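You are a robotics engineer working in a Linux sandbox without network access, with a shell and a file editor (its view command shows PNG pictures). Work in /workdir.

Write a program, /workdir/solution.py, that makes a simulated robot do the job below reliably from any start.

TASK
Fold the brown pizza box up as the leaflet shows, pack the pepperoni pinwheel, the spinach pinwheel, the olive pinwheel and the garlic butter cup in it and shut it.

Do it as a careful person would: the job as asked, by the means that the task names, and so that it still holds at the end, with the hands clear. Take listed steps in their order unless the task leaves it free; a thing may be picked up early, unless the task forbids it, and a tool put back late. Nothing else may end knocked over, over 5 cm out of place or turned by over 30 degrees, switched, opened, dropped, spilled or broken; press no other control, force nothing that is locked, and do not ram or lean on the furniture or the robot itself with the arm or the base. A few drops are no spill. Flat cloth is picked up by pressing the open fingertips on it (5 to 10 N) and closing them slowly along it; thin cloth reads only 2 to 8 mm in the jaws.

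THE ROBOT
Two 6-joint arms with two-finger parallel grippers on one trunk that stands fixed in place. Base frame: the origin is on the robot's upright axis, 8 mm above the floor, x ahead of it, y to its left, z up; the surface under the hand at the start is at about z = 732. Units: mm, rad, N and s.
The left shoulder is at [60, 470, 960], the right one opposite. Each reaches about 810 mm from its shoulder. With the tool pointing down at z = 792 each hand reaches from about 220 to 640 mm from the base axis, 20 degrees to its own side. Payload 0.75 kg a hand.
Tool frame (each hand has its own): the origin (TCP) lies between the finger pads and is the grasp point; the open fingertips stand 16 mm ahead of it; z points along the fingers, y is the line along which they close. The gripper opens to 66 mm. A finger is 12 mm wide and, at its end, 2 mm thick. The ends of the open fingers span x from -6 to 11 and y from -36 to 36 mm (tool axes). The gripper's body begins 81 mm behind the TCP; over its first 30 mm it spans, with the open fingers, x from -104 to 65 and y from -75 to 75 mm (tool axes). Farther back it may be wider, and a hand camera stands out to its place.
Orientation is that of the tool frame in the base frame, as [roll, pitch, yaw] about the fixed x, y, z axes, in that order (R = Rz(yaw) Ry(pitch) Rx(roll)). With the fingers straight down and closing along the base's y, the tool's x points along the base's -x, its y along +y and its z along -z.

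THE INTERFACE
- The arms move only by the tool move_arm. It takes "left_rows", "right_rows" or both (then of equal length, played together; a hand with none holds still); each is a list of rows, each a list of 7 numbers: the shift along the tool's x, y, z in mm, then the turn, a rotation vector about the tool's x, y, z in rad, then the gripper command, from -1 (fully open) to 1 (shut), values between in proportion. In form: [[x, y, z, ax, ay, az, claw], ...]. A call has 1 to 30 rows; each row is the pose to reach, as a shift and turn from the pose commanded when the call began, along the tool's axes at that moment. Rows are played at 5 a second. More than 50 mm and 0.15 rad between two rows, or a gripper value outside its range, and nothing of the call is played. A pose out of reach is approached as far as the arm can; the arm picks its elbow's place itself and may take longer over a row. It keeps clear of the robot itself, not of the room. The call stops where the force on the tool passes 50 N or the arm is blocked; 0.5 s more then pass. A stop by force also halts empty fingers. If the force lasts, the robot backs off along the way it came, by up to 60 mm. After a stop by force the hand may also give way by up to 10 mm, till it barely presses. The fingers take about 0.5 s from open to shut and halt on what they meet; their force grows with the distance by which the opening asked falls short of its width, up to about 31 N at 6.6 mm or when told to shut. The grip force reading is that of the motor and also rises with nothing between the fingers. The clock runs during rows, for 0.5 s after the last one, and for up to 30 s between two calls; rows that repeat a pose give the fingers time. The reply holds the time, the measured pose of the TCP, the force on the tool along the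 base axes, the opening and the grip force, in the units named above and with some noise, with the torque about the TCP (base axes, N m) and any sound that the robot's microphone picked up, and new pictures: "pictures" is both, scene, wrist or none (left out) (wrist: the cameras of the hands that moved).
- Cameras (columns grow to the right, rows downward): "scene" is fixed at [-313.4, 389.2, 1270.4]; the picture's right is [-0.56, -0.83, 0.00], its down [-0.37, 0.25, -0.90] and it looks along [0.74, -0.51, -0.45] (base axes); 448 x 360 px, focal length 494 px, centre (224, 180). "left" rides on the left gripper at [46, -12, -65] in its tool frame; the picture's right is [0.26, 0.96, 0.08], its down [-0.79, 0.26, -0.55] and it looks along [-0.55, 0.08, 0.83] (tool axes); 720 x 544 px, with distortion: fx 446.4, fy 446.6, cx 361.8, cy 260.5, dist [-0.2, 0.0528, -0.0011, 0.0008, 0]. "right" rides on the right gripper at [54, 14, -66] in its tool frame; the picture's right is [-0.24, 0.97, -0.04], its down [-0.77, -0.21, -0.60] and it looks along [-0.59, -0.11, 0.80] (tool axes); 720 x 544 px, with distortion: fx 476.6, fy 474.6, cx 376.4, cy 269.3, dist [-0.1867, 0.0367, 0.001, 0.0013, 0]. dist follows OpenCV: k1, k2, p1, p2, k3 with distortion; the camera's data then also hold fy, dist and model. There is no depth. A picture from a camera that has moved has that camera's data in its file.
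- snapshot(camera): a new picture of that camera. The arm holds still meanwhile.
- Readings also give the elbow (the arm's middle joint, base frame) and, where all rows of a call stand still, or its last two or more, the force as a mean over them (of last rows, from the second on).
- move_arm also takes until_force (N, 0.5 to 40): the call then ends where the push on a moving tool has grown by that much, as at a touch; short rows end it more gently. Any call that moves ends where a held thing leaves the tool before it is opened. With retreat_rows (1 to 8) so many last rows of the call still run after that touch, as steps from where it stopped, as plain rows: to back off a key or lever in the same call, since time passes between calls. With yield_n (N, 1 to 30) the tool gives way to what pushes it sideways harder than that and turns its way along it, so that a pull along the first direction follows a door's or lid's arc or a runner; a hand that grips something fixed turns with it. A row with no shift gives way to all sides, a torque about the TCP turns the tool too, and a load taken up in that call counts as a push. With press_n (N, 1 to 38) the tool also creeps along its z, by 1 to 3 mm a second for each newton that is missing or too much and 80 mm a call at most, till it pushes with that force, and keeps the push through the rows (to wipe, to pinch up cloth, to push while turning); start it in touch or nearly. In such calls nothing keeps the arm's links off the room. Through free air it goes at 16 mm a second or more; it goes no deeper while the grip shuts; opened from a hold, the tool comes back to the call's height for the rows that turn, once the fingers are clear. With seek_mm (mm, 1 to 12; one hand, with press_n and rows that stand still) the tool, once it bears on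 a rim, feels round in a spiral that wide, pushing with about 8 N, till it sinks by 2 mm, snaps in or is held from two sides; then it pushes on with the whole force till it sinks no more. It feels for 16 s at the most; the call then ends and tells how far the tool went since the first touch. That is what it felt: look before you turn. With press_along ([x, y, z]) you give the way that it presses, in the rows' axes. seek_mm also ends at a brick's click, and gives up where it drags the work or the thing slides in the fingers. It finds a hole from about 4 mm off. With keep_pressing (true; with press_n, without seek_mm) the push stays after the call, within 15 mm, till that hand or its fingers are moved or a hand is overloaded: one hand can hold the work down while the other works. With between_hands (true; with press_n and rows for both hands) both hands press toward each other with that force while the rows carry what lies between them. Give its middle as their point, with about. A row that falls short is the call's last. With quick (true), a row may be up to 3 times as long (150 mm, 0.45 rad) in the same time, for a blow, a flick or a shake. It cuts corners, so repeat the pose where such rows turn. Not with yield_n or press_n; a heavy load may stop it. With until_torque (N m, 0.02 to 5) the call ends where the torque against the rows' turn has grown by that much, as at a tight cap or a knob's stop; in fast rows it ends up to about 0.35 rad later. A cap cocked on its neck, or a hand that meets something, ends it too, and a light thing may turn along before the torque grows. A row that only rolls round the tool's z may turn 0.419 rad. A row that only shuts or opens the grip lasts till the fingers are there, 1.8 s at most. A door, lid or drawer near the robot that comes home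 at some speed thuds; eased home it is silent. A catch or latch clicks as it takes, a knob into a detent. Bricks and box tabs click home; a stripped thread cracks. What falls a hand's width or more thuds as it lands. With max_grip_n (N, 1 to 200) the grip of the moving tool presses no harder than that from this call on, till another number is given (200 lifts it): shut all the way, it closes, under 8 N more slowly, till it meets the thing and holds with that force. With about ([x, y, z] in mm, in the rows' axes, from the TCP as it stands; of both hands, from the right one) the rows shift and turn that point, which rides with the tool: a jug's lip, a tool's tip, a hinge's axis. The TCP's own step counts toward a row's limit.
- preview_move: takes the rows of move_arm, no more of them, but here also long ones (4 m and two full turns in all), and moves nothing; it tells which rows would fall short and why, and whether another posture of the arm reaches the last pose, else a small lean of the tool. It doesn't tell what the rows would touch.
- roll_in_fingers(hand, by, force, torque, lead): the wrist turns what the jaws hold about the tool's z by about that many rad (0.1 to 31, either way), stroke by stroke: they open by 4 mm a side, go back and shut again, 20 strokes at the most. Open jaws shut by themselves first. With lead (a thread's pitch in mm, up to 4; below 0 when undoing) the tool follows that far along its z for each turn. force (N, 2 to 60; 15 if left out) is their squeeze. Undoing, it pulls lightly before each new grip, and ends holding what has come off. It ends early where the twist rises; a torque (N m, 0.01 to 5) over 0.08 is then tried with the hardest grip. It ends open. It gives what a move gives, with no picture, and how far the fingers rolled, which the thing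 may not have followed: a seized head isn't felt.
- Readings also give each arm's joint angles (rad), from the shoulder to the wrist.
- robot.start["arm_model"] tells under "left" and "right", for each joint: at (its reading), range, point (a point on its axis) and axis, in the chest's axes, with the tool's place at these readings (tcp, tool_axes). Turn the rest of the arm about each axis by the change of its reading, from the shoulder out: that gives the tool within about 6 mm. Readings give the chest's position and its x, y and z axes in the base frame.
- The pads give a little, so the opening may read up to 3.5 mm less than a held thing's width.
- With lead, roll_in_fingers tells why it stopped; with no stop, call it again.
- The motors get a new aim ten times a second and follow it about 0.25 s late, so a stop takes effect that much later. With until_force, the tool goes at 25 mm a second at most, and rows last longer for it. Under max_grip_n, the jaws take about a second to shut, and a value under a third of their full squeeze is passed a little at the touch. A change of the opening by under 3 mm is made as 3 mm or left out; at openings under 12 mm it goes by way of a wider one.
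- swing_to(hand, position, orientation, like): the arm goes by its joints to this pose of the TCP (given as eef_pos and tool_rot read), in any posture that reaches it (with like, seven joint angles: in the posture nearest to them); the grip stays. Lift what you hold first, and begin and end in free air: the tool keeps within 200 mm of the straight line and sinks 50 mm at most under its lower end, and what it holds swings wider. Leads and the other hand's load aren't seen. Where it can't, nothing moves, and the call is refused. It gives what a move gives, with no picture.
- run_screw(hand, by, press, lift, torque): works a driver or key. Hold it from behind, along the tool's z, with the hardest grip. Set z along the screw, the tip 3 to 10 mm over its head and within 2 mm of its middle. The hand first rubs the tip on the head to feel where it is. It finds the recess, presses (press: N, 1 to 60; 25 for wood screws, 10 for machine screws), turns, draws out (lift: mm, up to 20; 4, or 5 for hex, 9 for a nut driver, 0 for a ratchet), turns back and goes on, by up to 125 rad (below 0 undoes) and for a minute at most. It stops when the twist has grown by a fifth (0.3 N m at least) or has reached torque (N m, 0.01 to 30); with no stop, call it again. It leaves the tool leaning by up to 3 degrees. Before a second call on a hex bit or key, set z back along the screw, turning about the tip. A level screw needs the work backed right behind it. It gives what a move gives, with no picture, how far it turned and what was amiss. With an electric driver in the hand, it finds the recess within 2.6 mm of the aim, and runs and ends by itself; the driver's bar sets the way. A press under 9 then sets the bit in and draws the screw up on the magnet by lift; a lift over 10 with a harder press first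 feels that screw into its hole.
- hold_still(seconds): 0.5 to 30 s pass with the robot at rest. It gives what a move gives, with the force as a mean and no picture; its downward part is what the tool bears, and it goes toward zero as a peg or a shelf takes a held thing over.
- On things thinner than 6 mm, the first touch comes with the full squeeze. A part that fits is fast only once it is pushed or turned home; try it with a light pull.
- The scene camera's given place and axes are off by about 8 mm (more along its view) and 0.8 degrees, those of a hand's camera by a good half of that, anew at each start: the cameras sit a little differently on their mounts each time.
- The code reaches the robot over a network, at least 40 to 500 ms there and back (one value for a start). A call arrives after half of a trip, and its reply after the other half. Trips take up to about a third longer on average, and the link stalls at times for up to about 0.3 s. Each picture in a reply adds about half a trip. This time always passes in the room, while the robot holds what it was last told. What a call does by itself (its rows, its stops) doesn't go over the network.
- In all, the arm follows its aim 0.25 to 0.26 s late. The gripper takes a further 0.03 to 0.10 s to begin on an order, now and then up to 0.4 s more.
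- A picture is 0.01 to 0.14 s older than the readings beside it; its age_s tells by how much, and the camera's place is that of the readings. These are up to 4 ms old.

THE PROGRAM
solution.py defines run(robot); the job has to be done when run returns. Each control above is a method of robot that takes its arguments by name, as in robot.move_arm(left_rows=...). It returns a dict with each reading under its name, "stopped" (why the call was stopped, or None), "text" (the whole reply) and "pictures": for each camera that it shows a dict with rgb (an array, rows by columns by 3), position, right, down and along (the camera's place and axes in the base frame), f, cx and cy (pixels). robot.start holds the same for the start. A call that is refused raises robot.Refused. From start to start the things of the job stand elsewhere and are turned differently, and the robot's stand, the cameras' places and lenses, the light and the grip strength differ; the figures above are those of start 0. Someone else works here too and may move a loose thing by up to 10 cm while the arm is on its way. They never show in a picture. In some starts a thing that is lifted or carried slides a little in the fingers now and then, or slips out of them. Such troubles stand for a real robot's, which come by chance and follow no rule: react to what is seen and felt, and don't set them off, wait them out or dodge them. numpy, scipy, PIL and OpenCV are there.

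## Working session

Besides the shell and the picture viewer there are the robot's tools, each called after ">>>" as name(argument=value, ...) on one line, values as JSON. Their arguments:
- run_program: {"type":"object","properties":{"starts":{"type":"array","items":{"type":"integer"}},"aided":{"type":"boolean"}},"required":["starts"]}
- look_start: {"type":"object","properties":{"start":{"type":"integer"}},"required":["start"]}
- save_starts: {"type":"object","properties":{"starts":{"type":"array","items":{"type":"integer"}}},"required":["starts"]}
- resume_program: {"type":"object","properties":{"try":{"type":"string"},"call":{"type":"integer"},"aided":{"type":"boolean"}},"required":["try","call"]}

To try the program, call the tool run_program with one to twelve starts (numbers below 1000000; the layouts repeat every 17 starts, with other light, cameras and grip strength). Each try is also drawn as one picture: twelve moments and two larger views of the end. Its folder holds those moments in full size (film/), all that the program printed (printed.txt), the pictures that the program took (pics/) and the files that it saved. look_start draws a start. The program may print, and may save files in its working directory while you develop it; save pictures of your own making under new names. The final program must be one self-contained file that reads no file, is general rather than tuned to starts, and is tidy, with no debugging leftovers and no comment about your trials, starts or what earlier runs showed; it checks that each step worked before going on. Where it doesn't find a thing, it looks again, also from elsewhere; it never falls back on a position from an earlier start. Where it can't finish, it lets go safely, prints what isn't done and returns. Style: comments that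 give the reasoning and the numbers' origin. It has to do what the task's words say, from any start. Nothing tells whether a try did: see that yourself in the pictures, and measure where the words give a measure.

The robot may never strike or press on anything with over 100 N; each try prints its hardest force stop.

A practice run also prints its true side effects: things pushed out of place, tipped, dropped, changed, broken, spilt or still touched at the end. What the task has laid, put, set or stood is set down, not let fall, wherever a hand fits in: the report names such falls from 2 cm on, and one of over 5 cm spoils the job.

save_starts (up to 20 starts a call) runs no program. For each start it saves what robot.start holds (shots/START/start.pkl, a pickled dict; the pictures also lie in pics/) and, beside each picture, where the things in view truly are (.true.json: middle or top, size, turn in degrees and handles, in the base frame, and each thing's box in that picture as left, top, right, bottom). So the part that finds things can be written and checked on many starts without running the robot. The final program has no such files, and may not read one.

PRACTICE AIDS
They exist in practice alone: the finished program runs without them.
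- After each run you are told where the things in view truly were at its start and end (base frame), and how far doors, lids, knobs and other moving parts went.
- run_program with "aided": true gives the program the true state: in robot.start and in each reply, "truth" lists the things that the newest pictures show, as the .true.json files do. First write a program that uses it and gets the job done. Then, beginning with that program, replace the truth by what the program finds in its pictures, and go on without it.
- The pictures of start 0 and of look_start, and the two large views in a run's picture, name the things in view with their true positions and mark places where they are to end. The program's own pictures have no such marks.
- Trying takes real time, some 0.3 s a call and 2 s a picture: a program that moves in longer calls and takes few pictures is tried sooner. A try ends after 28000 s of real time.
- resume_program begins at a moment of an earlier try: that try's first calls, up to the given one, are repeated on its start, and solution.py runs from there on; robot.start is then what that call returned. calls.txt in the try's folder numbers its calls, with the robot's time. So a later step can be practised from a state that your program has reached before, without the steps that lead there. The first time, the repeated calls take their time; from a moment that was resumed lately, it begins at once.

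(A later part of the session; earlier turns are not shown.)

```bash
cd /workdir && cat src/70_job.py src/90_run.py && cat mk && cat dev/exp.py | head -80
```

```text
# --------------------------------------------------------------------------- looking and moving about

class Station:
    """The robot at the table: it knows where the box is, and how to get the hands there."""

    def __init__(self, robot):
        self.rig = Rig(robot)
        self.left, self.right = self.arms = [self.rig.arms[name] for name in HANDS]
        self.cameras = {arm: HandCamera(self.rig, arm) for arm in self.arms}
        self.play = self.rig.play
        self.box = Box(shift((380, -150, 742)))  # the middle of the area in which it is searched for
        self.surveys = []

    @property
    def table(self):
        return self.box.pose[2, 3] - HALF_CARD

    def other(self, arm):
        return self.left if arm is self.right else self.right

    def lifted(self, pose, height):
        """The pose, raised if need be till the fingertips are so high over the table."""
        return shift(max(0, self.table + height - apply(pose, TIP)[2]) * Z) @ pose

    def away(self, arm, pose=None):
        """A way up from the work and to a pose in free air; without one, to the arm's own side."""
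        way = Way(arm).stay(2 if arm.push.any() else 1, push=0 * Z)
        corners = np.vstack([apply(self.box.panel(name), panel.corners) for name, panel in PANELS.items()])
        near = corners[norm((corners - way.end[:3, 3]) * LEVEL) < 180, 2]  # the open lid may stand in the way
        raised = self.lifted(way.end, max(110, near.max(initial=0) + 40 - self.table))
        # It rises a little toward the shoulder, so that an arm at full stretch can do it too.
        way.line(shift(10 * unit((arm.points[0] - raised[:3, 3]) * LEVEL)) @ raised, 150)
        return way.swing(frame(pointing(-Z, -Y), (350, arm.side * 330, 930)) if pose is None else pose, OPEN)

    def over(self, arm, pose, opening=OPEN, height=75):
        """A way that lifts the hand over the walls and brings it above a pose.

        The arm follows a quarter of a second late, so it pauses at each corner.
        """
        way = Way(arm).stay(2 if arm.push.any() else 1, push=0 * Z)
        if norm(way.end[:3, 3] - pose[:3, 3]) < 20:
            height = 15
        above = self.lifted(pose, height)
        way.line(self.lifted(way.end, height)).stay(1)
        if np.abs(arm.solve(above)[0] - arm.aim).max() < 1:
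            return way.line(above, 150, opening).stay(1)
        way.line(self.lifted(way.end, height + 30))  # a long swing by the joints dips in its middle
        return way.swing(shift(30 * Z) @ above, opening).stay(1).line(above)

    def let_go(self):
        """After trouble: opens both hands, draws them back along their fingers and takes them away."""
        for _ in range(3):
            with suppress(Failed):
                self.rig.anchor()
                self.play(*(Way(arm).stay(3, max(arm.opening, min(arm.gap + 20, OPEN))) for arm in self.arms),
                          max_grip_n=FULL_GRIP)
                for arm in self.arms:
                    back = arm.pose() @ shift(-80 * Z)
                    if arm.reaches(back) and clear_of_bench(back):
                        self.play(Way(arm).line(back, 50))
                self.play(*(self.away(arm) for arm in self.arms))
                return

    def view_from(self, arm, *vantage):
        """A list of one view from a vantage, or of none if the arm cannot get there."""
        pose = self.cameras[arm].vantage(*vantage)
        if not arm.reaches(pose):
            return []
        self.play(self.away(arm, pose).stay(1))
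        return [self.cameras[arm].look()]

    def survey_blank(self, height):
        """Looks at the flat blank with the wrists turned every way, and calibrates on all such views so far.

        Tells whether both hands then see it where it should be.
        """
        views = []
        for arm in (self.right, self.left):
            self.play(self.away(self.other(arm), frame(pointing(-Z, -X), (330, -arm.side * 450, 960))))
            along = np.clip(apply(inverse(self.box.pose), arm.points[0])[1] / 5, -20, 100)  # toward its own end
            for roll, short, higher in ((-145, 120, 90), (-75, 40, 0), (0, -60, 60),
                                        (0, 200, 0), (75, 40, 0), (145, 200, 0)):
                views += self.view_from(arm, apply(self.box.pose, (0, along, 0)), roll, short, height + higher)
        self.surveys.append((Box(self.box.pose), views))
        calibrate(list(self.cameras.values()), self.surveys)
        self.box = Box(self.surveys[-1][0].pose)
        return all(borne_out([view for view in views if view.camera.arm is arm], self.box, points=300)
                   for arm in self.arms)

    def find_blank(self):
        """Finds the blank roughly in the first pictures; if closer views disagree, searches those instead."""
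        pictures = self.rig.robot.start["pictures"]
        views = [View(pictures["scene"])] + [self.cameras[arm].view(pictures[arm.name]) for arm in self.arms]
        self.rig.anchor()
        for _ in range(3):
            self.box = search(views, self.box, (160, 300), 32)
            if self.survey_blank(350):
                return
            views = self.surveys.pop()[1]
        raise Failed("no flat box is seen with its lid toward the right hand")

    def look(self, arms, creases=None, views=()):
        """Checks from where these hands are that the box is about as thought; if it is not, looks from above.

        `creases` gives the range of each crease whose angle is not known.
        """
        views = [*views, *(self.cameras[arm].look() for arm in arms)]
        box = fit_box(views, self.box, creases or {}, 3 if creases else 0)
        if box is None:
            held = any(arm.push.any() for arm in self.arms)
            self.look_from_above(creases, views if held else [])
        else:
            self.box = box

    def look_from_above(self, creases=None, views=()):
        """Finds the box anew with the free hands, from up to three sides.

        Unless a hand holds it, someone may have moved it by 100 mm.
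        """
        free = [arm for arm in self.arms if not arm.push.any()]
        views, box = list(views), None
        for roll in (0, 70, -70):
            for arm in free:
                views += self.view_from(arm, apply(self.box.pose, (0, 90 * arm.side - 60, 0)), roll)
            box = fit_box(views, self.box, creases or {}, 130 if len(free) == 2 else 14)
            if box is not None:
                break
        self.play(*(self.away(arm) for arm in free))
        if box is None:
            raise Failed("the box cannot be made out")
        self.box = box


# --------------------------------------------------------------------------- the job

class Job(Packer):
    """The steps of the job, and what is done when one of them fails."""

    def begin(self):
        self.find_blank()
        # Where the blank lies farther out than the places by the edge, the table may begin farther out too.
        self.outward = max(0, self.box.pose[0, 3] - 412)

    def centre_blank(self):
        """The joints' errors change with posture, so the calibration is repeated where the work is done."""
        self.move_box("far side")
        if not self.survey_blank(310):
            self.surveys.pop()
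            raise Failed("the views of the blank do not agree")
        for _, views in self.surveys:
            views.clear()  # they take much memory
        self.play(*(self.away(arm) for arm in self.arms))

    def steps(self):
        """What is to be done, in the leaflet's order: its name, how, and the creases that it moves."""
        def folds(action, *names):
            return [(f"folding the {name}", partial(action, name), [name]) for name in names]

        return [
            ("finding the box", self.begin, []),
            ("putting the food aside", self.clear_table, []),
            ("bringing the blank between the hands", self.centre_blank, []),
            *folds(self.raise_side, "far side", "near side"),
            *folds(self.fold_ear, "far front ear", "near front ear", "far back ear", "near back ear"),
            ("raising the front wall", self.raise_front, ["front"]),
            ("rolling the inner wall over", self.finish_front, []),
            ("folding up the back wall", self.crease_back, ["back", "lid"]),
            *folds(self.fold_wing, "far wing", "near wing"),
            ("folding in the flap", self.fold_flap, ["flap"]),
            ("raising the lid", self.open_lid, ["back", "lid"]),
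            ("packing the food", self.pack, []),
            ("shutting the lid", self.shut, ["back", "lid"]),
        ]

    def attempt(self, action, creases):
        """Gives a step three tries. Each new one begins from a fresh look and places the box more exactly."""
        self.leeway = 1
        for _ in range(2):
            try:
                return action()
            except Failed:
                self.let_go()
                self.leeway, self.slippery = 0.6, False
                if self.surveys:
                    self.look_from_above({name: (-36 * name.endswith("ear"), 120) for name in creases})
        return action()


def run(robot):
    job = Job(robot)
    steps = job.steps()
    for index, (_, action, creases) in enumerate(steps):
        try:
            job.attempt(action, creases)
        except Failed as trouble:
            job.let_go()
            print(f"Stopped: {trouble}. Not done: {', '.join(name for name, _, _ in steps[index:])}.")
            return
    print("The box is folded, packed and shut.")
#!/usr/bin/env python3
"""./mk step,from-to,... [run_prefix after_step] [-n] : builds the dev solution.py (optionally for resume_program); -n = no retries"""
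import sys,glob,pickle,base64,ast,os,re
os.chdir('/workdir'); nr='-n' in sys.argv; A=[a for a in sys.argv if a!='-n']
src=''.join(open(f).read() for f in sorted(glob.glob('src/*.py'))+['dev/dbg.py','dev/dev.py','dev/exp.py'])
K=re.search(r"KEYS='(.*?)'",src)[1].split(); steps=[]
for a in A[1].split(','): steps+=K if a=='all' else K[K.index(a.split('-')[0]):K.index(a.split('-')[1])+1] if '-' in a else [a]
base,state=0,None
if len(A)>2:
    state=[]
    for r,k in zip(A[2::2],A[3::2]):
        d=glob.glob('runs/'+r.replace('_','*'))[0]; b,st=pickle.load(open(f'{d}/after_{k}.pkl','rb')); print('resume',d,b)
        t=float(re.search(r' (\d+)s\] DONE '+k+r'\b',open(d+'/printed.txt').read())[1]); state.append((t,b,k,base64.b64encode(pickle.dumps(st))))
src+=f"\nBASE={base}\nSTATE={state!r}\nSTEPS={steps}\nNORETRY={nr}\n"
ast.parse(src); open('solution.py','w').write(src)
def pr(j):
    name,length,camera_side,arm,holder='far wing',WING_EDGE-WING,Y,j.right,j.left
    j.hold(j.left,-25,-192,lean=26)
    for force,lift,t0,reref,split in [(f,l,t,1,0) for l in (6.5,3.5) for f,t in ((7,0),(10,0),(13.5,0),(7,-7),(10,-7),(13.5,-7),(5,-7))]+[(18,3.5,0,1,0),(18,3.5,-7,1,0)]:
        j.rig.play(j.over(arm,j.scoop(name,-262,camera_side)(length,0))); j.look([arm]); crease=j.crease(name,-262)
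        axes,outward,aside=crease[:3,:3],crease[:3,0],j.box.pose[:3,:3]@camera_side
        def at(angle,lean,tilt,yaw,off=0*X):
            slopes=np.tan(np.radians((lean,tilt,yaw))); tool=pointing(slopes[1]*aside-slopes[0]*outward-Z,aside-slopes[2]*outward)
            edge=apply(crease,turn(-Y,angle)@(length,0,-HALF_CARD)+off)
            return tip_at(edge-5*tool[:,0],tool,OPEN/2*np.sign(tool[:,1]@outward))
        brace=lambda n:Way(holder).stay(3).stay(5,push=holder.push*Z+n*outward)
        c0=crease.copy(); o=[]
        def play(*w):
            j.rig.play(*w); p=arm.pose(); P=apply(inverse(c0)@p,TIP+5*X+OPEN/2*np.sign(p[:3,1]@outward)*Y)-(length,0,-HALF_CARD)
            o.append(f"{P} {j.spy.tb.angles[name]:.1f}d {np.array(j.rig.reply['right_force'])@outward:.0f}N".replace('  ',' '))
        corner,stepped,under=(10,t0,14),(10,15,14),(16,15,-5)
        beside=at(0,*corner,(7,0,14)); play(j.over(arm,beside).line(beside).line(at(0,*corner,7*X),30).stay(2,push=-8*Z))
        if reref: crease=shift(-arm.lag[2]*Z)@crease
        way=Way(arm).line(at(0,*corner),15).stay(5,push=axes@(-force,0,-8))
        if split: play(way,brace(force-3)); way=Way(arm)
        way.line(at(0,*corner,Z),1,push=-force*outward)
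        play(way.line(at(0,*corner,lift*Z),5,push=axes@(-force,0,1)),brace(force-3))
        if split:
            if force>13: j.spy.snapshot(camera='right')
            for c in ((10,7,14),stepped,(12,15,8),(14,15,2),under):
                play(Way(arm).line(at(0,*c,(lift+.5)*Z),15))
                if arm.lag@outward>9: break
        else: play(Way(arm).line(at(0,*stepped,(lift+.3)*Z),15).stay(2).line(at(0,*under,(lift+.8)*Z),15))
        print('EXP',force,lift,t0,reref,split,'|',' | '.join(o))
        j.rig.play(Way(arm).stay(2,push=0*Z).by(10*Z*(arm.lag@outward>9)+12*outward,30).by(20*Z),brace(0))
        j.rig.play(Way(arm).line(at(0,*corner,(-6,0,20))).line(at(0,*corner,(-6,0,3)),30).stay(5,push=-4*Z).stay(2,push=0*Z).by(20*Z))
```

```bash
cd /workdir && cat src/40_box.py
```

```text
# --------------------------------------------------------------------------- the box

# The box's frame: the origin is the middle of its floor, half way through the card; x points to
# the side that is far from the robot, y to the front wall, z up. All figures are those of the
# flat blank, measured in rectified pictures.
HALF_CARD = 1.5
SIDE, SIDE_EDGE = 91.0, 141.5
EAR = 93.5
FRONT, WALL_TOP, INNER, INNER_EDGE = 97.0, 147.3, 154.4, 202.0
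BACK, LID, FLAP, FLAP_EDGE = -97.0, -147.5, -329.0, -371.0
WING, WING_EDGE = 86.3, 128.2
LOCKED = 90  # a crease given exactly this angle is held there by its neighbours
RIM_STEP = 5  # between the points of an outline


def _panels():
    """Name: (parent, a point on the crease, its axis, the convex outline, the outline's cut edges)."""
    def band(x0, y0, x1, y1):
        return [(-x0, y0), (x0, y0), (x1, y1), (-x1, y1)]

    panels = {
        "floor": (None, (0, 0), X, band(SIDE, BACK, SIDE, FRONT), ()),
        "front": ("floor", (0, FRONT), X, band(92.5, FRONT, 92.5, WALL_TOP), (1, 3)),
        "top": ("front", (0, WALL_TOP), X, band(88, WALL_TOP, 88, INNER), ()),
        "inner": ("top", (0, INNER), X, band(88, INNER, 85.5, INNER_EDGE), (1, 2, 3)),
        "back": ("floor", (0, BACK), -X, band(SIDE, BACK, SIDE, LID), (1, 3)),
        "lid": ("back", (0, LID), -X, band(WING, LID, WING, FLAP), ()),
        "flap": ("lid", (0, FLAP), -X, band(81, FLAP, 70, FLAP_EDGE), (1, 2, 3)),
    }
    for name, s in (("far", 1), ("near", -1)):
        half = {
            "side": ("floor", (SIDE, 0), -s * Y,
                     [(SIDE, -EAR), (SIDE_EDGE, -EAR), (SIDE_EDGE, EAR), (SIDE, EAR)], (1,)),
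            "front ear": (name + " side", (0, EAR), X,
                          [(94, EAR), (139.3, EAR), (139.3, 133), (130, 152), (94, 152)], (1, 2, 3, 4)),
            "back ear": (name + " side", (0, -EAR), -X,
                         [(94, -EAR), (139.3, -EAR), (139.3, -131), (130, -150), (94, -150)], (1, 2, 3, 4)),
            "tab": ("inner", (0, INNER_EDGE), X, [(33, INNER_EDGE), (67, INNER_EDGE), (67, 205), (33, 205)], (2,)),
            "wing": ("lid", (WING, 0), -s * Y, [(WING, -322), (WING, -152.5), (101, -160), (112, -171), (121, -185),
                                                (WING_EDGE, -200), (WING_EDGE, -305.7)], (1, 2, 3, 4, 5, 6)),
        }
        for part, (parent, point, axis, outline, cuts) in half.items():
            mirrored = [(s * x, y) for x, y in outline]
            panels[f"{name} {part}"] = (parent, (s * point[0], point[1]), axis, mirrored, cuts)
    return panels


class Panel:
    """A flat piece of card, in the frame of the flat blank."""

    def __init__(self, parent, point, axis, outline, cuts):
        self.parent, self.point, self.axis = parent, vec(*point, 0), axis
        self.corners = np.array([(x, y, 0.0) for x, y in outline])
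        sides = np.roll(self.corners, -1, 0) - self.corners
        normals = unit(np.cross(sides, Z))
        normals *= np.sign(dot(self.corners - self.corners.mean(0), normals))[:, None]
        # The panel is where normal . point <= bound for all its faces, the two broad ones last.
        self.normals = np.vstack([normals, Z, -Z])
        self.bounds = np.r_[dot(self.corners, normals), HALF_CARD, HALF_CARD]
        counts = (norm(sides) / RIM_STEP).astype(int)
        side = np.repeat(np.arange(len(sides)), counts)
        part = np.concatenate([(np.arange(count) + 0.5) / max(count, 1) for count in counts])
        self.rim = self.corners[side] + sides[side] * part[:, None]
        self.rim_normals, self.rim_is_cut = normals[side], np.isin(side, cuts)

    def outside_by(self, points):
        """How far points in the panel's plane lie outside its outline; below 0 inside."""
        return (points @ self.normals[:-2].T - self.bounds[:-2]).max(-1)

    def depth(self, eye, rays):
        """How far along each ray the panel is met; infinite where it is missed."""
        slopes = rays @ self.normals.T + 1e-12
        crossings = (self.bounds - self.normals @ eye) / slopes
        enter, leave = np.where(slopes < 0, crossings, 0).max(-1), np.where(slopes > 0, crossings, np.inf).min(-1)
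        return np.where(enter < leave, enter, np.inf)


PANELS = {name: Panel(*data) for name, data in _panels().items()}


def hanging_on(creases):
    """The panels that these creases move."""
    names = list(creases)
    for name, panel in PANELS.items():
        if panel.parent in names and name not in names:
            names.append(name)
    return names


class Box:
    """Where the box stands, and how far each crease is folded, in degrees."""

    def __init__(self, pose, angles=None):
        self.pose = pose
        self.angles = dict(angles or dict.fromkeys(PANELS, 0.0))

    def folded(self, angles):
        return Box(self.pose, {**self.angles, **angles})

    def slid(self, x, y, yaw):
        return Box(self.pose @ frame(turn(Z, yaw), (x, y, 0)), self.angles)

    def panel(self, name):
        """The pose that takes a panel from the flat blank to where it is."""
        panel = PANELS[name]
        if panel.parent is None:
            return self.pose
        return self.panel(panel.parent) @ hinge(panel.point, panel.axis, self.angles[name])

    def off_floor(self, points):
        """How far points lie beside the box's floor, as seen from above; below 0 on it."""
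        return PANELS["floor"].outside_by(apply(inverse(self.pose), points))

    def depth(self, eye, points):
        """How far from the eye the nearest card is, looking toward each point."""
        rays, poses = unit(points - eye), {name: self.panel(name) for name in PANELS}
        return np.min([PANELS[name].depth(apply(inverse(pose), eye), rays @ pose[:3, :3])
                       for name, pose in poses.items()], 0)
```

```bash
cd /workdir; ./lg 075_137 'DONE fbe' 'zzz' 220 | head -90
```

```text
[359 944s] DONE fbe | 369 -50 751 yaw -3 fS=77 fFE=86 fBE=94 nS=78 nFE=86 nBE=-6
STEP nbe call 359
[360 951s] P move_box:1171 r[15 -340 99] d[0.1 -1.3 0.1] F[1 0 3] g65.7/0.0
[361 957s] P move_box:1171 l[15 169 99] d[-0.4 -0.6 0.4] F[2 -2 2] g64.0/0.0
[363] L move_box:1172 n102 0.98 e[0.3 -0.7 0.2]
[364 961s] P slide:1148 l[14 181 -1] d[-1.3 1.5 -4.1] F[2 -3 10] g63.8/0.1 r[14 -349 3] d[-1.2 -0.3 0.1] F[-2 0 14] g65.5/0.1
 # 365 ['stopped in row 12 (right hand): the force on the tool passed its limit at 58 N (the readings are from after the stop); the commanded pose is now the measured one']
[365 964s] P slide:1149 l[21 167 -0] d[-18.1 -14 -3.5] F[4 -4 -1] g64.0/0.0 r[16 -346 3] d[-59.5 -1.1 -0.4] F[1 2 10] g65.5/0.0 | 370 -55 752 yaw -3
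TROUBLE 365 stopped in row 12 (right hand): the force on the tool passed its limit at 58 N (the readings are from after the stop); the commanded pose is now the measured one [('attempt', 1834), ('fold_ear', 1330), ('move
[368 968s] P let_go:994 l[20 168 -0] d[0.1 0.6 0.1] F[2 -2 -4] g64.0/0.1 r[16 -346 3] d[-0 0.1 0.2] F[4 2 -3] g65.5/0.0
[369 970s] P let_go:999 l[20 178 79] d[-0.4 -0.1 -0.2] F[-1 0 -4] g64.0/0.0
[370 973s] P let_go:999 r[20 -355 81] d[-0.1 -0.2 -1.4] F[-1 -0 -4] g65.7/0.1
[371 977s] P let_go:1000 l[-35 376 162] d[1.4 -0.2 0.7] F[4 -3 -1] g64.0/0.0 r[-3 -284 161] d[0.1 -0.6 0.1] F[1 -0 -4] g65.7/0.0
[375] L attempt:1839 n573 0.95 e[0.2 -1 -0.2] nBE:-5/-6
[378 1002s] P move_box:1171 r[0 -260 99] d[0.4 0.1 0.5] F[1 0 3] g65.7/0.1
[379 1005s] P move_box:1171 l[-1 150 99] d[-0.6 -0.3 0.2] F[-5 4 1] g64.0/0.0
[381] L move_box:1172 n160 0.99 e[0.9 -0.2 -0]
[382 1009s] P slide:1148 l[-1 150 1] d[-1.1 0.3 -3.3] F[0 0 10] g64.0/0.8 r[-0 -261 3] d[-0.2 -1.5 -0.4] F[2 0 16] g65.7/0.1
[383 1013s] P slide:1149 l[18 154 1] d[-6 -3 -3] F[-6 0 5] g65.5/0.1 r[51 -250 4] d[-6.3 1.5 0.9] F[-16 -3 15] g64.0/0.0 | 371 -55 752 yaw -3
[385 1021s] P slide:1154 l[-47 378 161] d[0.5 0.5 -0.2] F[6 -2 -0] g65.9/0.0 r[-60 -283 161] d[0 -0.4 -0.2] F[5 3 -1] g65.7/0.1
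[389] L move_box:1175 n505 0.95 e[0.5 -0.5 -0.3]
[391 1042s] P move_box:1171 r[15 -339 99] d[0.4 -0.6 0.4] F[0 0 4] g65.7/0.1
[392 1047s] P move_box:1171 l[15 169 99] d[-0.4 -0.6 0.7] F[2 -2 2] g65.9/0.0
[394] L move_box:1172 n104 0.98 e[0.5 -0.6 0.2]
[395 1051s] P slide:1148 l[14 181 -1] d[-1.1 1.9 -3.9] F[2 -2 8] g65.9/0.0 r[15 -349 3] d[-0.2 -0.5 0.1] F[-0 -0 10] g65.7/0.2
 # 396 ['stopped in row 12 (right hand): the force on the tool passed its limit at 55 N (the readings are from after the stop); the commanded pose is now the measured one']
[396 1054s] P slide:1149 l[20 171 -0] d[-16.5 -16.4 -3.1] F[1 -1 -0] g65.9/0.0 r[17 -344 3] d[-59.1 -5.3 -0.1] F[1 0 9] g65.5/0.1 | 371 -56 752 yaw -3
TROUBLE 396 stopped in row 12 (right hand): the force on the tool passed its limit at 55 N (the readings are from after the stop); the commanded pose is now the measured one [('attempt', 1834), ('fold_ear', 1330), ('move
[399 1057s] P let_go:994 l[19 171 0] d[-0.5 0.4 0.2] F[1 -2 -2] g65.9/0.1 r[16 -345 3] d[-0.8 -0.4 0.2] F[4 1 -6] g65.7/0.1
[400 1060s] P let_go:999 l[19 181 79] d[-0.2 0.7 -0.3] F[-1 1 -5] g65.9/0.1
[401 1062s] P let_go:999 r[20 -354 82] d[-0 -0.2 -0.3] F[-1 1 -4] g65.7/0.0
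[402 1067s] P let_go:1000 l[-38 381 162] d[0.8 -0.1 0.7] F[6 -2 -1] g65.9/0.1 r[-4 -279 161] d[0.3 -0.6 -0.1] F[-0 0 -5] g65.7/0.0
[406] L attempt:1839 n537 0.96 e[0 -0.7 -0.2] nBE:-5/-6
[409 1091s] P move_box:1171 r[1 -260 99] d[0.8 -0.5 0.7] F[1 -0 3] g65.7/0.0
[410 1094s] P move_box:1171 l[-1 151 99] d[-0.8 0.6 0.2] F[-5 4 2] g65.9/0.1
[412] L move_box:1172 n160 0.99 e[0.8 -0.1 -0]
[413 1098s] P slide:1148 l[-3 150 1] d[-2.6 -0.4 -3.4] F[-2 -1 8] g65.9/0.0 r[0 -261 3] d[0.5 -1.5 -0.1] F[-2 -0 15] g65.9/0.3
[414 1102s] P slide:1149 l[18 157 1] d[-4.2 -1.5 -3.3] F[-7 2 3] g65.7/0.1 r[48 -250 3] d[-7.9 0.1 0.3] F[-21 -3 21] g63.2/0.0 | 372 -56 752 yaw -3
[416 1111s] P slide:1154 l[-46 378 161] d[1.1 0 -0.4] F[6 -3 -0] g65.9/0.1 r[-60 -282 161] d[0.1 0.1 -0.3] F[6 3 -0] g65.7/0.1
[420] L move_box:1175 n512 0.96 e[0.3 -0.5 -0.2]
[422 1131s] P move_box:1171 r[15 -339 99] d[-0.3 -0.6 0.5] F[0 2 3] g65.7/0.0
[423 1136s] P move_box:1171 l[15 168 100] d[-0 -1.1 1.4] F[2 -1 2] g65.9/0.1
[425] L move_box:1172 n104 0.97 e[0.4 -0.6 0.2]
[426 1140s] P slide:1148 l[13 181 -1] d[-1.7 1.4 -4.2] F[0 0 10] g65.9/0.0 r[14 -349 3] d[-0.5 -0.8 0.1] F[2 -0 9] g65.7/0.2
 # 427 ['stopped in row 13 (right hand): the force on the tool passed its limit at 58 N (the readings are from after the stop); the commanded pose is now the measured one']
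[427 1144s] P slide:1149 l[21 171 -0] d[-14.5 -18 -3.5] F[1 -0 -0] g65.9/0.2 r[19 -343 3] d[-57.6 -5.6 -0] F[2 0 9] g65.5/0.0 | 372 -58 752 yaw -3
CRASH in run
 if st in S: j.attempt(*S[st][1:])
 ~~~~~~~~~^^^^^^^^^^^^
 File "solution.py", line 1840, in attempt
 return action()
 File "solution.py", line 1330, in fold_ear
 self.move_box(name)
 ~~~~~~~~~~~~~^^^^^^
 File "solution.py", line 1174, in move_box
 self.slide(arms, move, spin)
 ~~~~~~~~~~^^^^^^^^^^^^^^^^^^
 File "solution.py", line 1149, in slide
 self.play(*(Way(arm).line(pose, 15)
 ~~~~~~~~~^^^^^^^^^^^^^^^^^^^^^^^^^^
 .stay(3, push=arm.push - 5 * outward[arm] + 3 * unit((path[-1] @ pose - pose)[:3, 3]))
 ^^^^^^^^^^^^^^^^^^^^^^^^^^^^^^^^^^^^^^^^^^^^^^^^^^^^^^^^^^^^^^^^^^^^^^^^^^^^^^^^^^^^^^
 .through([step @ pose for step in path]).stay(2).by(gap * outward[arm], 30, push=arm.push / 3)
 ^^^^^^^^^^^^^^^^^^^^^^^^^^^^^^^^^^^^^^^^^^^^^^^^^^^^^^^^^^^^^^^^^^^^^^^^^^^^^^^^^^^^^^^^^^^^^^
 for arm, pose in poses.items()))
 ^^^^^^^^^^^^^^^^^^^^^^^^^^^^^^^^
 File "solution.py", line 1925, in lplay
 try: return s.rig.play(*ways,**k)
 ~~~~~~~~~~^^^^^^^^^^^
 File "solution.py", line 394, in play
 stopped_at = self._call(self.robot.move_arm, **call, **options)
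 File "solution.py", line 334, in _call
 raise Failed(stop or "a pose was out of reach")
<run_path>.Failed: stopped in row 13 (right hand): the force on the tool passed its limit at 58 N (the readings are from after the stop); the commanded pose is now the measured one
```

```bash
cd /workdir && cat dev/dev.py dev/dbg.py
```

```text
import os,sys,traceback,base64,inspect,time
KEYS='begin clear centre fside nside ffe nfe fbe nbe front roll back fwing nwing flap open pack shut'.split()
def who(k=2,n=2): return '<'.join(f'{f.function}:{f.lineno}' for f in inspect.stack(0)[k:k+n])
_fit_box,_find_food=fit_box,find_food
def dump(views,**k):
    s=J; pickle.dump(dict(views=[(v.pic,v.pose,v.blind>0,v.camera.arm.name) for v in views],tpose=s.spy.tb and s.E@s.spy.tb.pose,tang=s.spy.tb and s.spy.tb.angles,seen=s.spy.tb and s.spy.tb.seen,T=s.spy.T,E=s.E,**k),open(f'w{s.spy.n+BASE:04d}_{k["tag"]}.pkl','wb'))
def fit_box(views,box,creases,reach):
    b=_fit_box(views,box,creases,reach); s=J; t=s.spy.tb
    dump(views,tag='box',pose0=box.pose,ang0=box.angles,creases=creases,reach=reach)
    if b is None: s.spy.say(f'L FAIL {who(3)}'); return b
    sup=np.concatenate([Outline(v,b).support() for v in views]); o=f'L {who(3,1)} n{len(sup)} {sup.mean():.2f}'
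    if t:
        d=inverse(s.E@t.pose)@b.pose; o+=f' e{np.r_[d[:2,3],np.degrees(rotvec(d[:3,:3])[2])]}'
        o+=''.join(f' {AB.get(k,k)}:{a:.0f}/{t.angles[k]:.0f}' for k,a in b.angles.items() if k in creases or k in t.seen and abs(a-t.angles[k])>4)
        print(f'[{s.spy.n+BASE}]',o)
    else: print(f'[{s.spy.n+BASE}]',o,b.pose[:2,3].round(),''.join(f' {AB.get(k,k)}:{b.angles[k]:.0f}' for k in creases))
    return b
def find_food(views,box):
    F=_find_food(views,box); s=J; dump(views[-3:],tag='food',pose0=box.pose,ang0=box.angles)
    T={k[:3]:apply(s.E,t['centre']) for k,t in s.spy.T.items() if 'pinw' in k or 'cup' in k}
    print(f'[{s.spy.n+BASE}] FOOD {len(views)}v',*[f'{f[:2].round()}'+(lambda k:f'{k}{(f-T[k])[:2]}' if k else '')(min(T,key=lambda k:norm(T[k]-f),default=None)) for f in F]); return F
_view=HandCamera.view
def view(self,pic): v=_view(self,pic); v.pic=pic; return v
HandCamera.view=view
class Dev(Job):
    """Logging and checkpoints."""
    def __init__(s,robot):
        global J; J=s
        s.spy=robot if type(robot).__name__=='MR' else Spy(robot)
        if not all(h in s.spy.start['pictures'] for h in HANDS):
            s.spy.start=dict(s.spy.start,pictures={h:s.spy.snapshot(camera=h)['pictures'][h] for h in HANDS})
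        super().__init__(s.spy); s.E=np.eye(4); s.play=s.lplay
    def lplay(s,*ways,**k):
        try: return s.rig.play(*ways,**k)
        finally:
            F=inverse(s.box.pose)
            s.spy.say(f'P {who(2,1)} '+' '.join(f"{a.name[0]}{apply(F@a.pose(),TIP).round()} d{apply(F@a.pose(),TIP)-apply(F@a.pose(a.aim),TIP)} F{np.array(s.rig.reply[a.name+'_force']).round()} g{a.gap:.1f}/{s.rig.reply[a.name+'_grasp_force']:.1f}" for a in (w.arm for w in ways)))
    def survey_blank(s,h):
        ok=super().survey_blank(h)
        if s.spy.tb: s.E=s.box.pose@inverse(s.spy.tb.pose)
        print('SURVEY',ok,s.box.pose[:3,3],s.spy.tb and (s.box.pose-s.spy.tb.pose)[:3,3],*[a.offsets*1000 for a in s.arms]); return ok
    def let_go(s):
        e=sys.exc_info(); print('TROUBLE',s.spy.n+BASE,e[1],[(f.name,f.lineno) for f in traceback.extract_tb(e[2])][:5])
        if NORETRY: raise RuntimeError
        super().let_go()
    def state(s): return dict(cal={a.name:(a.offsets,inverse(c.reported_mount)@c.mount,a.command,a.aim,a.heading,0,a.push,a.opening) for a,c in s.cameras.items()},box=(s.box.pose,s.box.angles),other={k:getattr(s,k) for k in ('E','food','outward','slippery')})
    def restore(s,st):
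        for a,c in s.cameras.items(): a.offsets,m,a.command,a.aim,a.heading,a.trim,a.push,a.opening=st['cal'][a.name]; c.mount=c.reported_mount@m
        s.box=Box(st['box'][0]).folded(st['box'][1]); s.__dict__.update(st['other'])
        if s.box.angles['top']>85: s.box.angles.update({k:90 for k in PANELS if k.endswith(("side","front ear","front","top","inner"))})
def run(robot):
    try:
        global BASE,STEPS
        if STATE: _,BASE,k,state=min(STATE,key=lambda s:abs(s[0]-robot.start['clock'])); STEPS=[s for s in STEPS if s not in KEYS or k not in KEYS or KEYS.index(s)>KEYS.index(k)]
        j=Dev(robot); S=dict(zip(KEYS,j.steps()))
        if STATE: j.restore(pickle.loads(base64.b64decode(state)))
        for st in STEPS:
            print('STEP',st,'call',j.spy.n+BASE)
            if st in S: j.attempt(*S[st][1:])
            else: globals()[st](j)
            j.spy.snapshot(camera='scene'); j.rig.wait(.5); j.spy.say('DONE '+st)
            pickle.dump((j.spy.n+BASE,j.state()),open(f'after_{st}.pkl','wb'))
        j.spy.say('END')
    except Exception: print('CRASH',traceback.format_exc()[-1500:])
    print(' '*3500)
import pickle, zlib
np.set_printoptions(precision=1, suppress=True, linewidth=200)
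TN={'left side':'far side','right side':'near side','left front ear':'far front ear','right front ear':'near front ear','left back ear':'far back ear','right back ear':'near back ear','front wall':'front','wall top':'top','inner wall':'inner','back wall':'back','lid':'lid','left lid wing':'far wing','right lid wing':'near wing','lid flap':'flap'}
AB={'far side':'fS','near side':'nS','far front ear':'fFE','near front ear':'nFE','far back ear':'fBE','near back ear':'nBE','far wing':'fW','near wing':'nW'}
def true_box(truth, prev=None):
    T={t['name']:t for t in truth}; ang=dict(prev.angles) if prev else dict.fromkeys(PANELS,0.)
    for a,b in TN.items():
        if 'brown pizza box '+a in T: ang[b]=T['brown pizza box '+a]['now']
    if 'brown pizza box' in T:
        b=T['brown pizza box']; pose=frame(turn(Z,b['yaw']-180),b['centre']); tilt=b['tilt']
    else: pose=prev.pose if prev else np.eye(4); tilt=-1
    if tilt==0:
        b0=Box(np.eye(4),ang); P=[np.zeros(3)]; Q=[b['centre']]
        for a,n in TN.items():
            t=T.get('brown pizza box '+a)
            if t and PANELS[n].parent=='floor': P.append(PANELS[n].point); Q.append(t['pivot'])
            elif t and n in('top','inner','lid','flap') and abs(ang['front' if n in('top','inner') else 'back'])<1: P.append(apply(b0.panel(n),PANELS[n].point)); Q.append(t['pivot'])
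        r=least_squares(lambda x:np.r_[(apply(pose@nudge(np.r_[x[:3],0,0,x[3]]),P)-Q).ravel(),x[3]*.06],np.zeros(4)).x; pose=pose@nudge(np.r_[r[:3],0,0,r[3]])
    B=Box(pose,ang); B.tilt=tilt; B.seen=[b for a,b in TN.items() if 'brown pizza box '+a in T]
    return B
class Spy:
    """Wraps the robot: logs every reply, keeps the truth."""
    def __init__(s, robot):
        s.r=robot; s.start=robot.start; s.Refused=robot.Refused; s.n=0; s.log=[]; s.tb=None; s.T={}; s.last=robot.start; s.note('start',{},robot.start); s.n=0
    def note(s,name,kw,o):
        s.n+=1
        if o.get('truth'): s.tb=true_box(o['truth'],s.tb); s.truth=o['truth']; s.T.update({t['name']:t for t in s.truth})
        if 'clock' in o: s.last=o
        odd=[l for l in o['text'].split('\n') if not l.startswith(('left_','right_','chest','clock','left joints','right joints','taken','pictures','stops so far'))]
        if odd: print('   #',s.n+BASE,odd)
    def __getattr__(s,name):
        def f(**kw):
            o=getattr(s.r,name)(**kw); s.note(name,kw,o); return o
        return f
    def say(s,tag=''):
        b=s.tb
        if b is None: print(f'[{s.n+BASE} {s.last["clock"]:.0f}s] {tag}'); return
        print(f'[{s.n+BASE} {s.last["clock"]:.0f}s] {tag} |',*b.pose[:3,3].round().astype(int),'yaw %.0f'%np.degrees(rotvec(b.pose[:3,:3])[2]),f'tilt {b.tilt}' if b.tilt else '',' '.join(f'{AB.get(k,k)}{"=" if k in b.seen else "?"}{v:.0f}' for k,v in b.angles.items() if abs(v)>.7))
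```

```bash
cd /workdir && grep -E "slide:114[89]|STEP" runs/075_start137/printed.txt | cut -c1-230 | sed 's/  */ /g' | head -40
```

```text
STEP begin call 0
STEP clear call 31
STEP centre call 98
[104 257s] P slide:1148 l[ -2. 150. 1.] d[-1.9 -0.1 -3.5] F[-1. 2. 14.] g65.5/0.1 r[ -0. -261. 1.] d[-0.5 -0.9 -1.8] F[ 1. -1. 8.] g65.7/1.0 | 345 -270 751 yaw -1 
[105 263s] P slide:1149 l[ 0. 292. -1.] d[-1.1 2.3 -4.9] F[ 4. -4. -4.] g65.5/0.1 r[ 12. -123. 1.] d[-0.8 -2.6 -1.9] F[-10. -4. 6.] g65.1/0.0 | 346 -251 752 yaw -1 
[115 297s] P slide:1148 r[ 13. -349. 1.] d[-1.7 -0.4 -1.9] F[-0. 1. 7.] g65.7/0.0 | 346 -251 752 yaw -1 
[116 302s] P slide:1149 r[ 11. -278. 2.] d[-2.4 0.7 -1.1] F[-5. 2. 1.] g65.7/0.0 | 345 -175 752 yaw -1 
[127 338s] P slide:1148 l[ 14. 182. -1.] d[-1. 2.3 -4.1] F[ 2. -3. 8.] g65.5/0.1 r[ 13. -350. 1.] d[-1.5 -1.3 -1.7] F[ 1. -1. 6.] g65.7/0.0 | 345 -175 752 yaw -1 
[129 346s] P slide:1149 l[ 18. 319. 1.] d[-0.5 0.5 -2. ] F[ 6. -5. -3.] g65.5/0.0 r[ 35. -209. 1.] d[-1.4 -0.3 -1.8] F[ 5. 0. -4.] g65.7/0.0 | 354 -34 752 yaw 1 
[140 380s] P slide:1148 l[ 14. 181. -1.] d[-1.3 1.9 -4.3] F[ 0. -2. 7.] g65.3/0.1 r[ 14. -350. 1.] d[-1.4 -1.5 -2.3] F[ 0. -1. 9.] g65.5/0.1 | 354 -35 752 yaw 1 
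[142 388s] P slide:1149 l[ 26. 317. 2.] d[-0.3 -0.4 -1.5] F[ 6. -3. -3.] g65.5/0.0 r[ 41. -210. 2.] d[-0.7 -0.1 -1.5] F[ 6. 3. -4.] g65.7/0.1 | 367 106 752 yaw 3 
STEP fside call 180
STEP nside call 221
[227 617s] P slide:1148 l[ 14. 181. -1.] d[-0.7 2.2 -3.8] F[ 1. -0. 3.] g65.5/0.0 r[ 15. -349. 3.] d[ 0.1 -0.8 -0.2] F[-3. -1. 15.] g65.7/0.1 | 367 107 752 yaw 3 fS=84
[229 625s] P slide:1149 l[102. 82. 1.] d[-1.5 -0.2 -2.3] F[ 8. -5. -3.] g65.5/0.0 r[ -20. -428. 3.] d[-1.5 3.2 0.2] F[4. 5. 0.] g65.3/0.0 | 419 22 752 yaw -10 fS=84
STEP ffe call 269
[275 736s] P slide:1148 l[ 13. 180. -1.] d[-1.8 0.6 -4.3] F[-1. 1. 4.] g65.3/0.1 r[ 15. -349. 3.] d[-0.3 -1. -0.2] F[-0. -2. 11.] g65.9/0.3 | 420 23 751 yaw -10 fS=84 nS=85 nFE=-6 nBE?-6
[276 742s] P slide:1149 l[-33. 212. 0.] d[-2. -0.8 -2.9] F[ 7. -4. -3.] g65.5/0.0 r[ 34. -308. 3.] d[-1.3 2.2 0.2] F[ 5. 4. -2.] g65.3/0.0 | 400 58 752 yaw -3 fS=84 nS=85 nFE=-6 nBE?-6
STEP nfe call 307
STEP fbe call 326
[332 878s] P slide:1148 l[ 13. 180. -1.] d[-1.9 1.2 -4. ] F[ 1. -1. 10.] g63.8/0.0 r[ 14. -348. 3.] d[-0.6 -0.2 0.2] F[-1. -1. 11.] g65.5/0.1 | 401 58 752 yaw -3 fS=78 fFE=87 nS=78 nFE=87 nBE?-6
[333 884s] P slide:1149 l[-13. 69. 0.] d[-1.3 -1.1 -2.6] F[ 6. -5. -3.] g64.0/0.0 r[ -17. -454. 3.] d[0.1 3.5 0.1] F[4. 4. 1.] g65.1/0.1 | 369 -50 752 yaw -3 fS=78 fFE=86 nS=78 nFE=86 nBE?-6
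STEP nbe call 359
[364 961s] P slide:1148 l[ 14. 181. -1.] d[-1.3 1.5 -4.1] F[ 2. -3. 10.] g63.8/0.1 r[ 14. -349. 3.] d[-1.2 -0.3 0.1] F[-2. 0. 14.] g65.5/0.1 | 369 -50 751 yaw -3 fS=77 fFE=86 fBE?94 nS=78 nFE=86 nBE=-6
[365 964s] P slide:1149 l[ 21. 167. -0.] d[-18.1 -14. -3.5] F[ 4. -4. -1.] g64.0/0.0 r[ 16. -346. 3.] d[-59.5 -1.1 -0.4] F[ 1. 2. 10.] g65.5/0.0 | 370 -55 752 yaw -3 fS=77 fFE=86 fBE?94 nS=78 nFE=86 nBE=-6
[382 1009s] P slide:1148 l[ -1. 150. 1.] d[-1.1 0.3 -3.3] F[ 0. 0. 10.] g64.0/0.8 r[ -0. -261. 3.] d[-0.2 -1.5 -0.4] F[ 2. 0. 16.] g65.7/0.1 | 370 -55 752 yaw -3 fS=77 fFE=86 fBE?94 nS=78 nFE=86 nBE=-6
[383 1013s] P slide:1149 l[ 18. 154. 1.] d[-6. -3. -3.] F[-6. 0. 5.] g65.5/0.1 r[ 51. -250. 4.] d[-6.3 1.5 0.9] F[-16. -3. 15.] g64.0/0.0 | 371 -55 752 yaw -3 fS=77 fFE=86 fBE?94 nS=78 nFE=86 nBE=-6
[395 1051s] P slide:1148 l[ 14. 181. -1.] d[-1.1 1.9 -3.9] F[ 2. -2. 8.] g65.9/0.0 r[ 15. -349. 3.] d[-0.2 -0.5 0.1] F[-0. -0. 10.] g65.7/0.2 | 371 -55 752 yaw -3 fS=77 fFE=86 fBE?94 nS=78 nFE=86 nBE=-6
[396 1054s] P slide:1149 l[ 20. 171. -0.] d[-16.5 -16.4 -3.1] F[ 1. -1. -0.] g65.9/0.0 r[ 17. -344. 3.] d[-59.1 -5.3 -0.1] F[1. 0. 9.] g65.5/0.1 | 371 -56 752 yaw -3 fS=77 fFE=86 fBE?94 nS=78 nFE=86 nBE=-6
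[413 1098s] P slide:1148 l[ -3. 150. 1.] d[-2.6 -0.4 -3.4] F[-2. -1. 8.] g65.9/0.0 r[ 0. -261. 3.] d[ 0.5 -1.5 -0.1] F[-2. -0. 15.] g65.9/0.3 | 371 -56 752 yaw -3 fS=77 fFE=86 fBE?94 nS=78 nFE=86 nBE=-6
[414 1102s] P slide:1149 l[ 18. 157. 1.] d[-4.2 -1.5 -3.3] F[-7. 2. 3.] g65.7/0.1 r[ 48. -250. 3.] d[-7.9 0.1 0.3] F[-21. -3. 21.] g63.2/0.0 | 372 -56 752 yaw -3 fS=77 fFE=86 fBE?94 nS=78 nFE=86 nBE=-6
[426 1140s] P slide:1148 l[ 13. 181. -1.] d[-1.7 1.4 -4.2] F[ 0. 0. 10.] g65.9/0.0 r[ 14. -349. 3.] d[-0.5 -0.8 0.1] F[ 2. -0. 9.] g65.7/0.2 | 372 -56 752 yaw -3 fS=77 fFE=86 fBE?94 nS=78 nFE=86 nBE=-6
[427 1144s] P slide:1149 l[ 21. 171. -0.] d[-14.5 -18. -3.5] F[ 1. -0. -0.] g65.9/0.2 r[ 19. -343. 3.] d[-57.6 -5.6 -0. ] F[2. 0. 9.] g65.5/0.0 | 372 -58 752 yaw -3 fS=77 fFE=86 fBE?94 nS=78 nFE=86 nBE=-6
```

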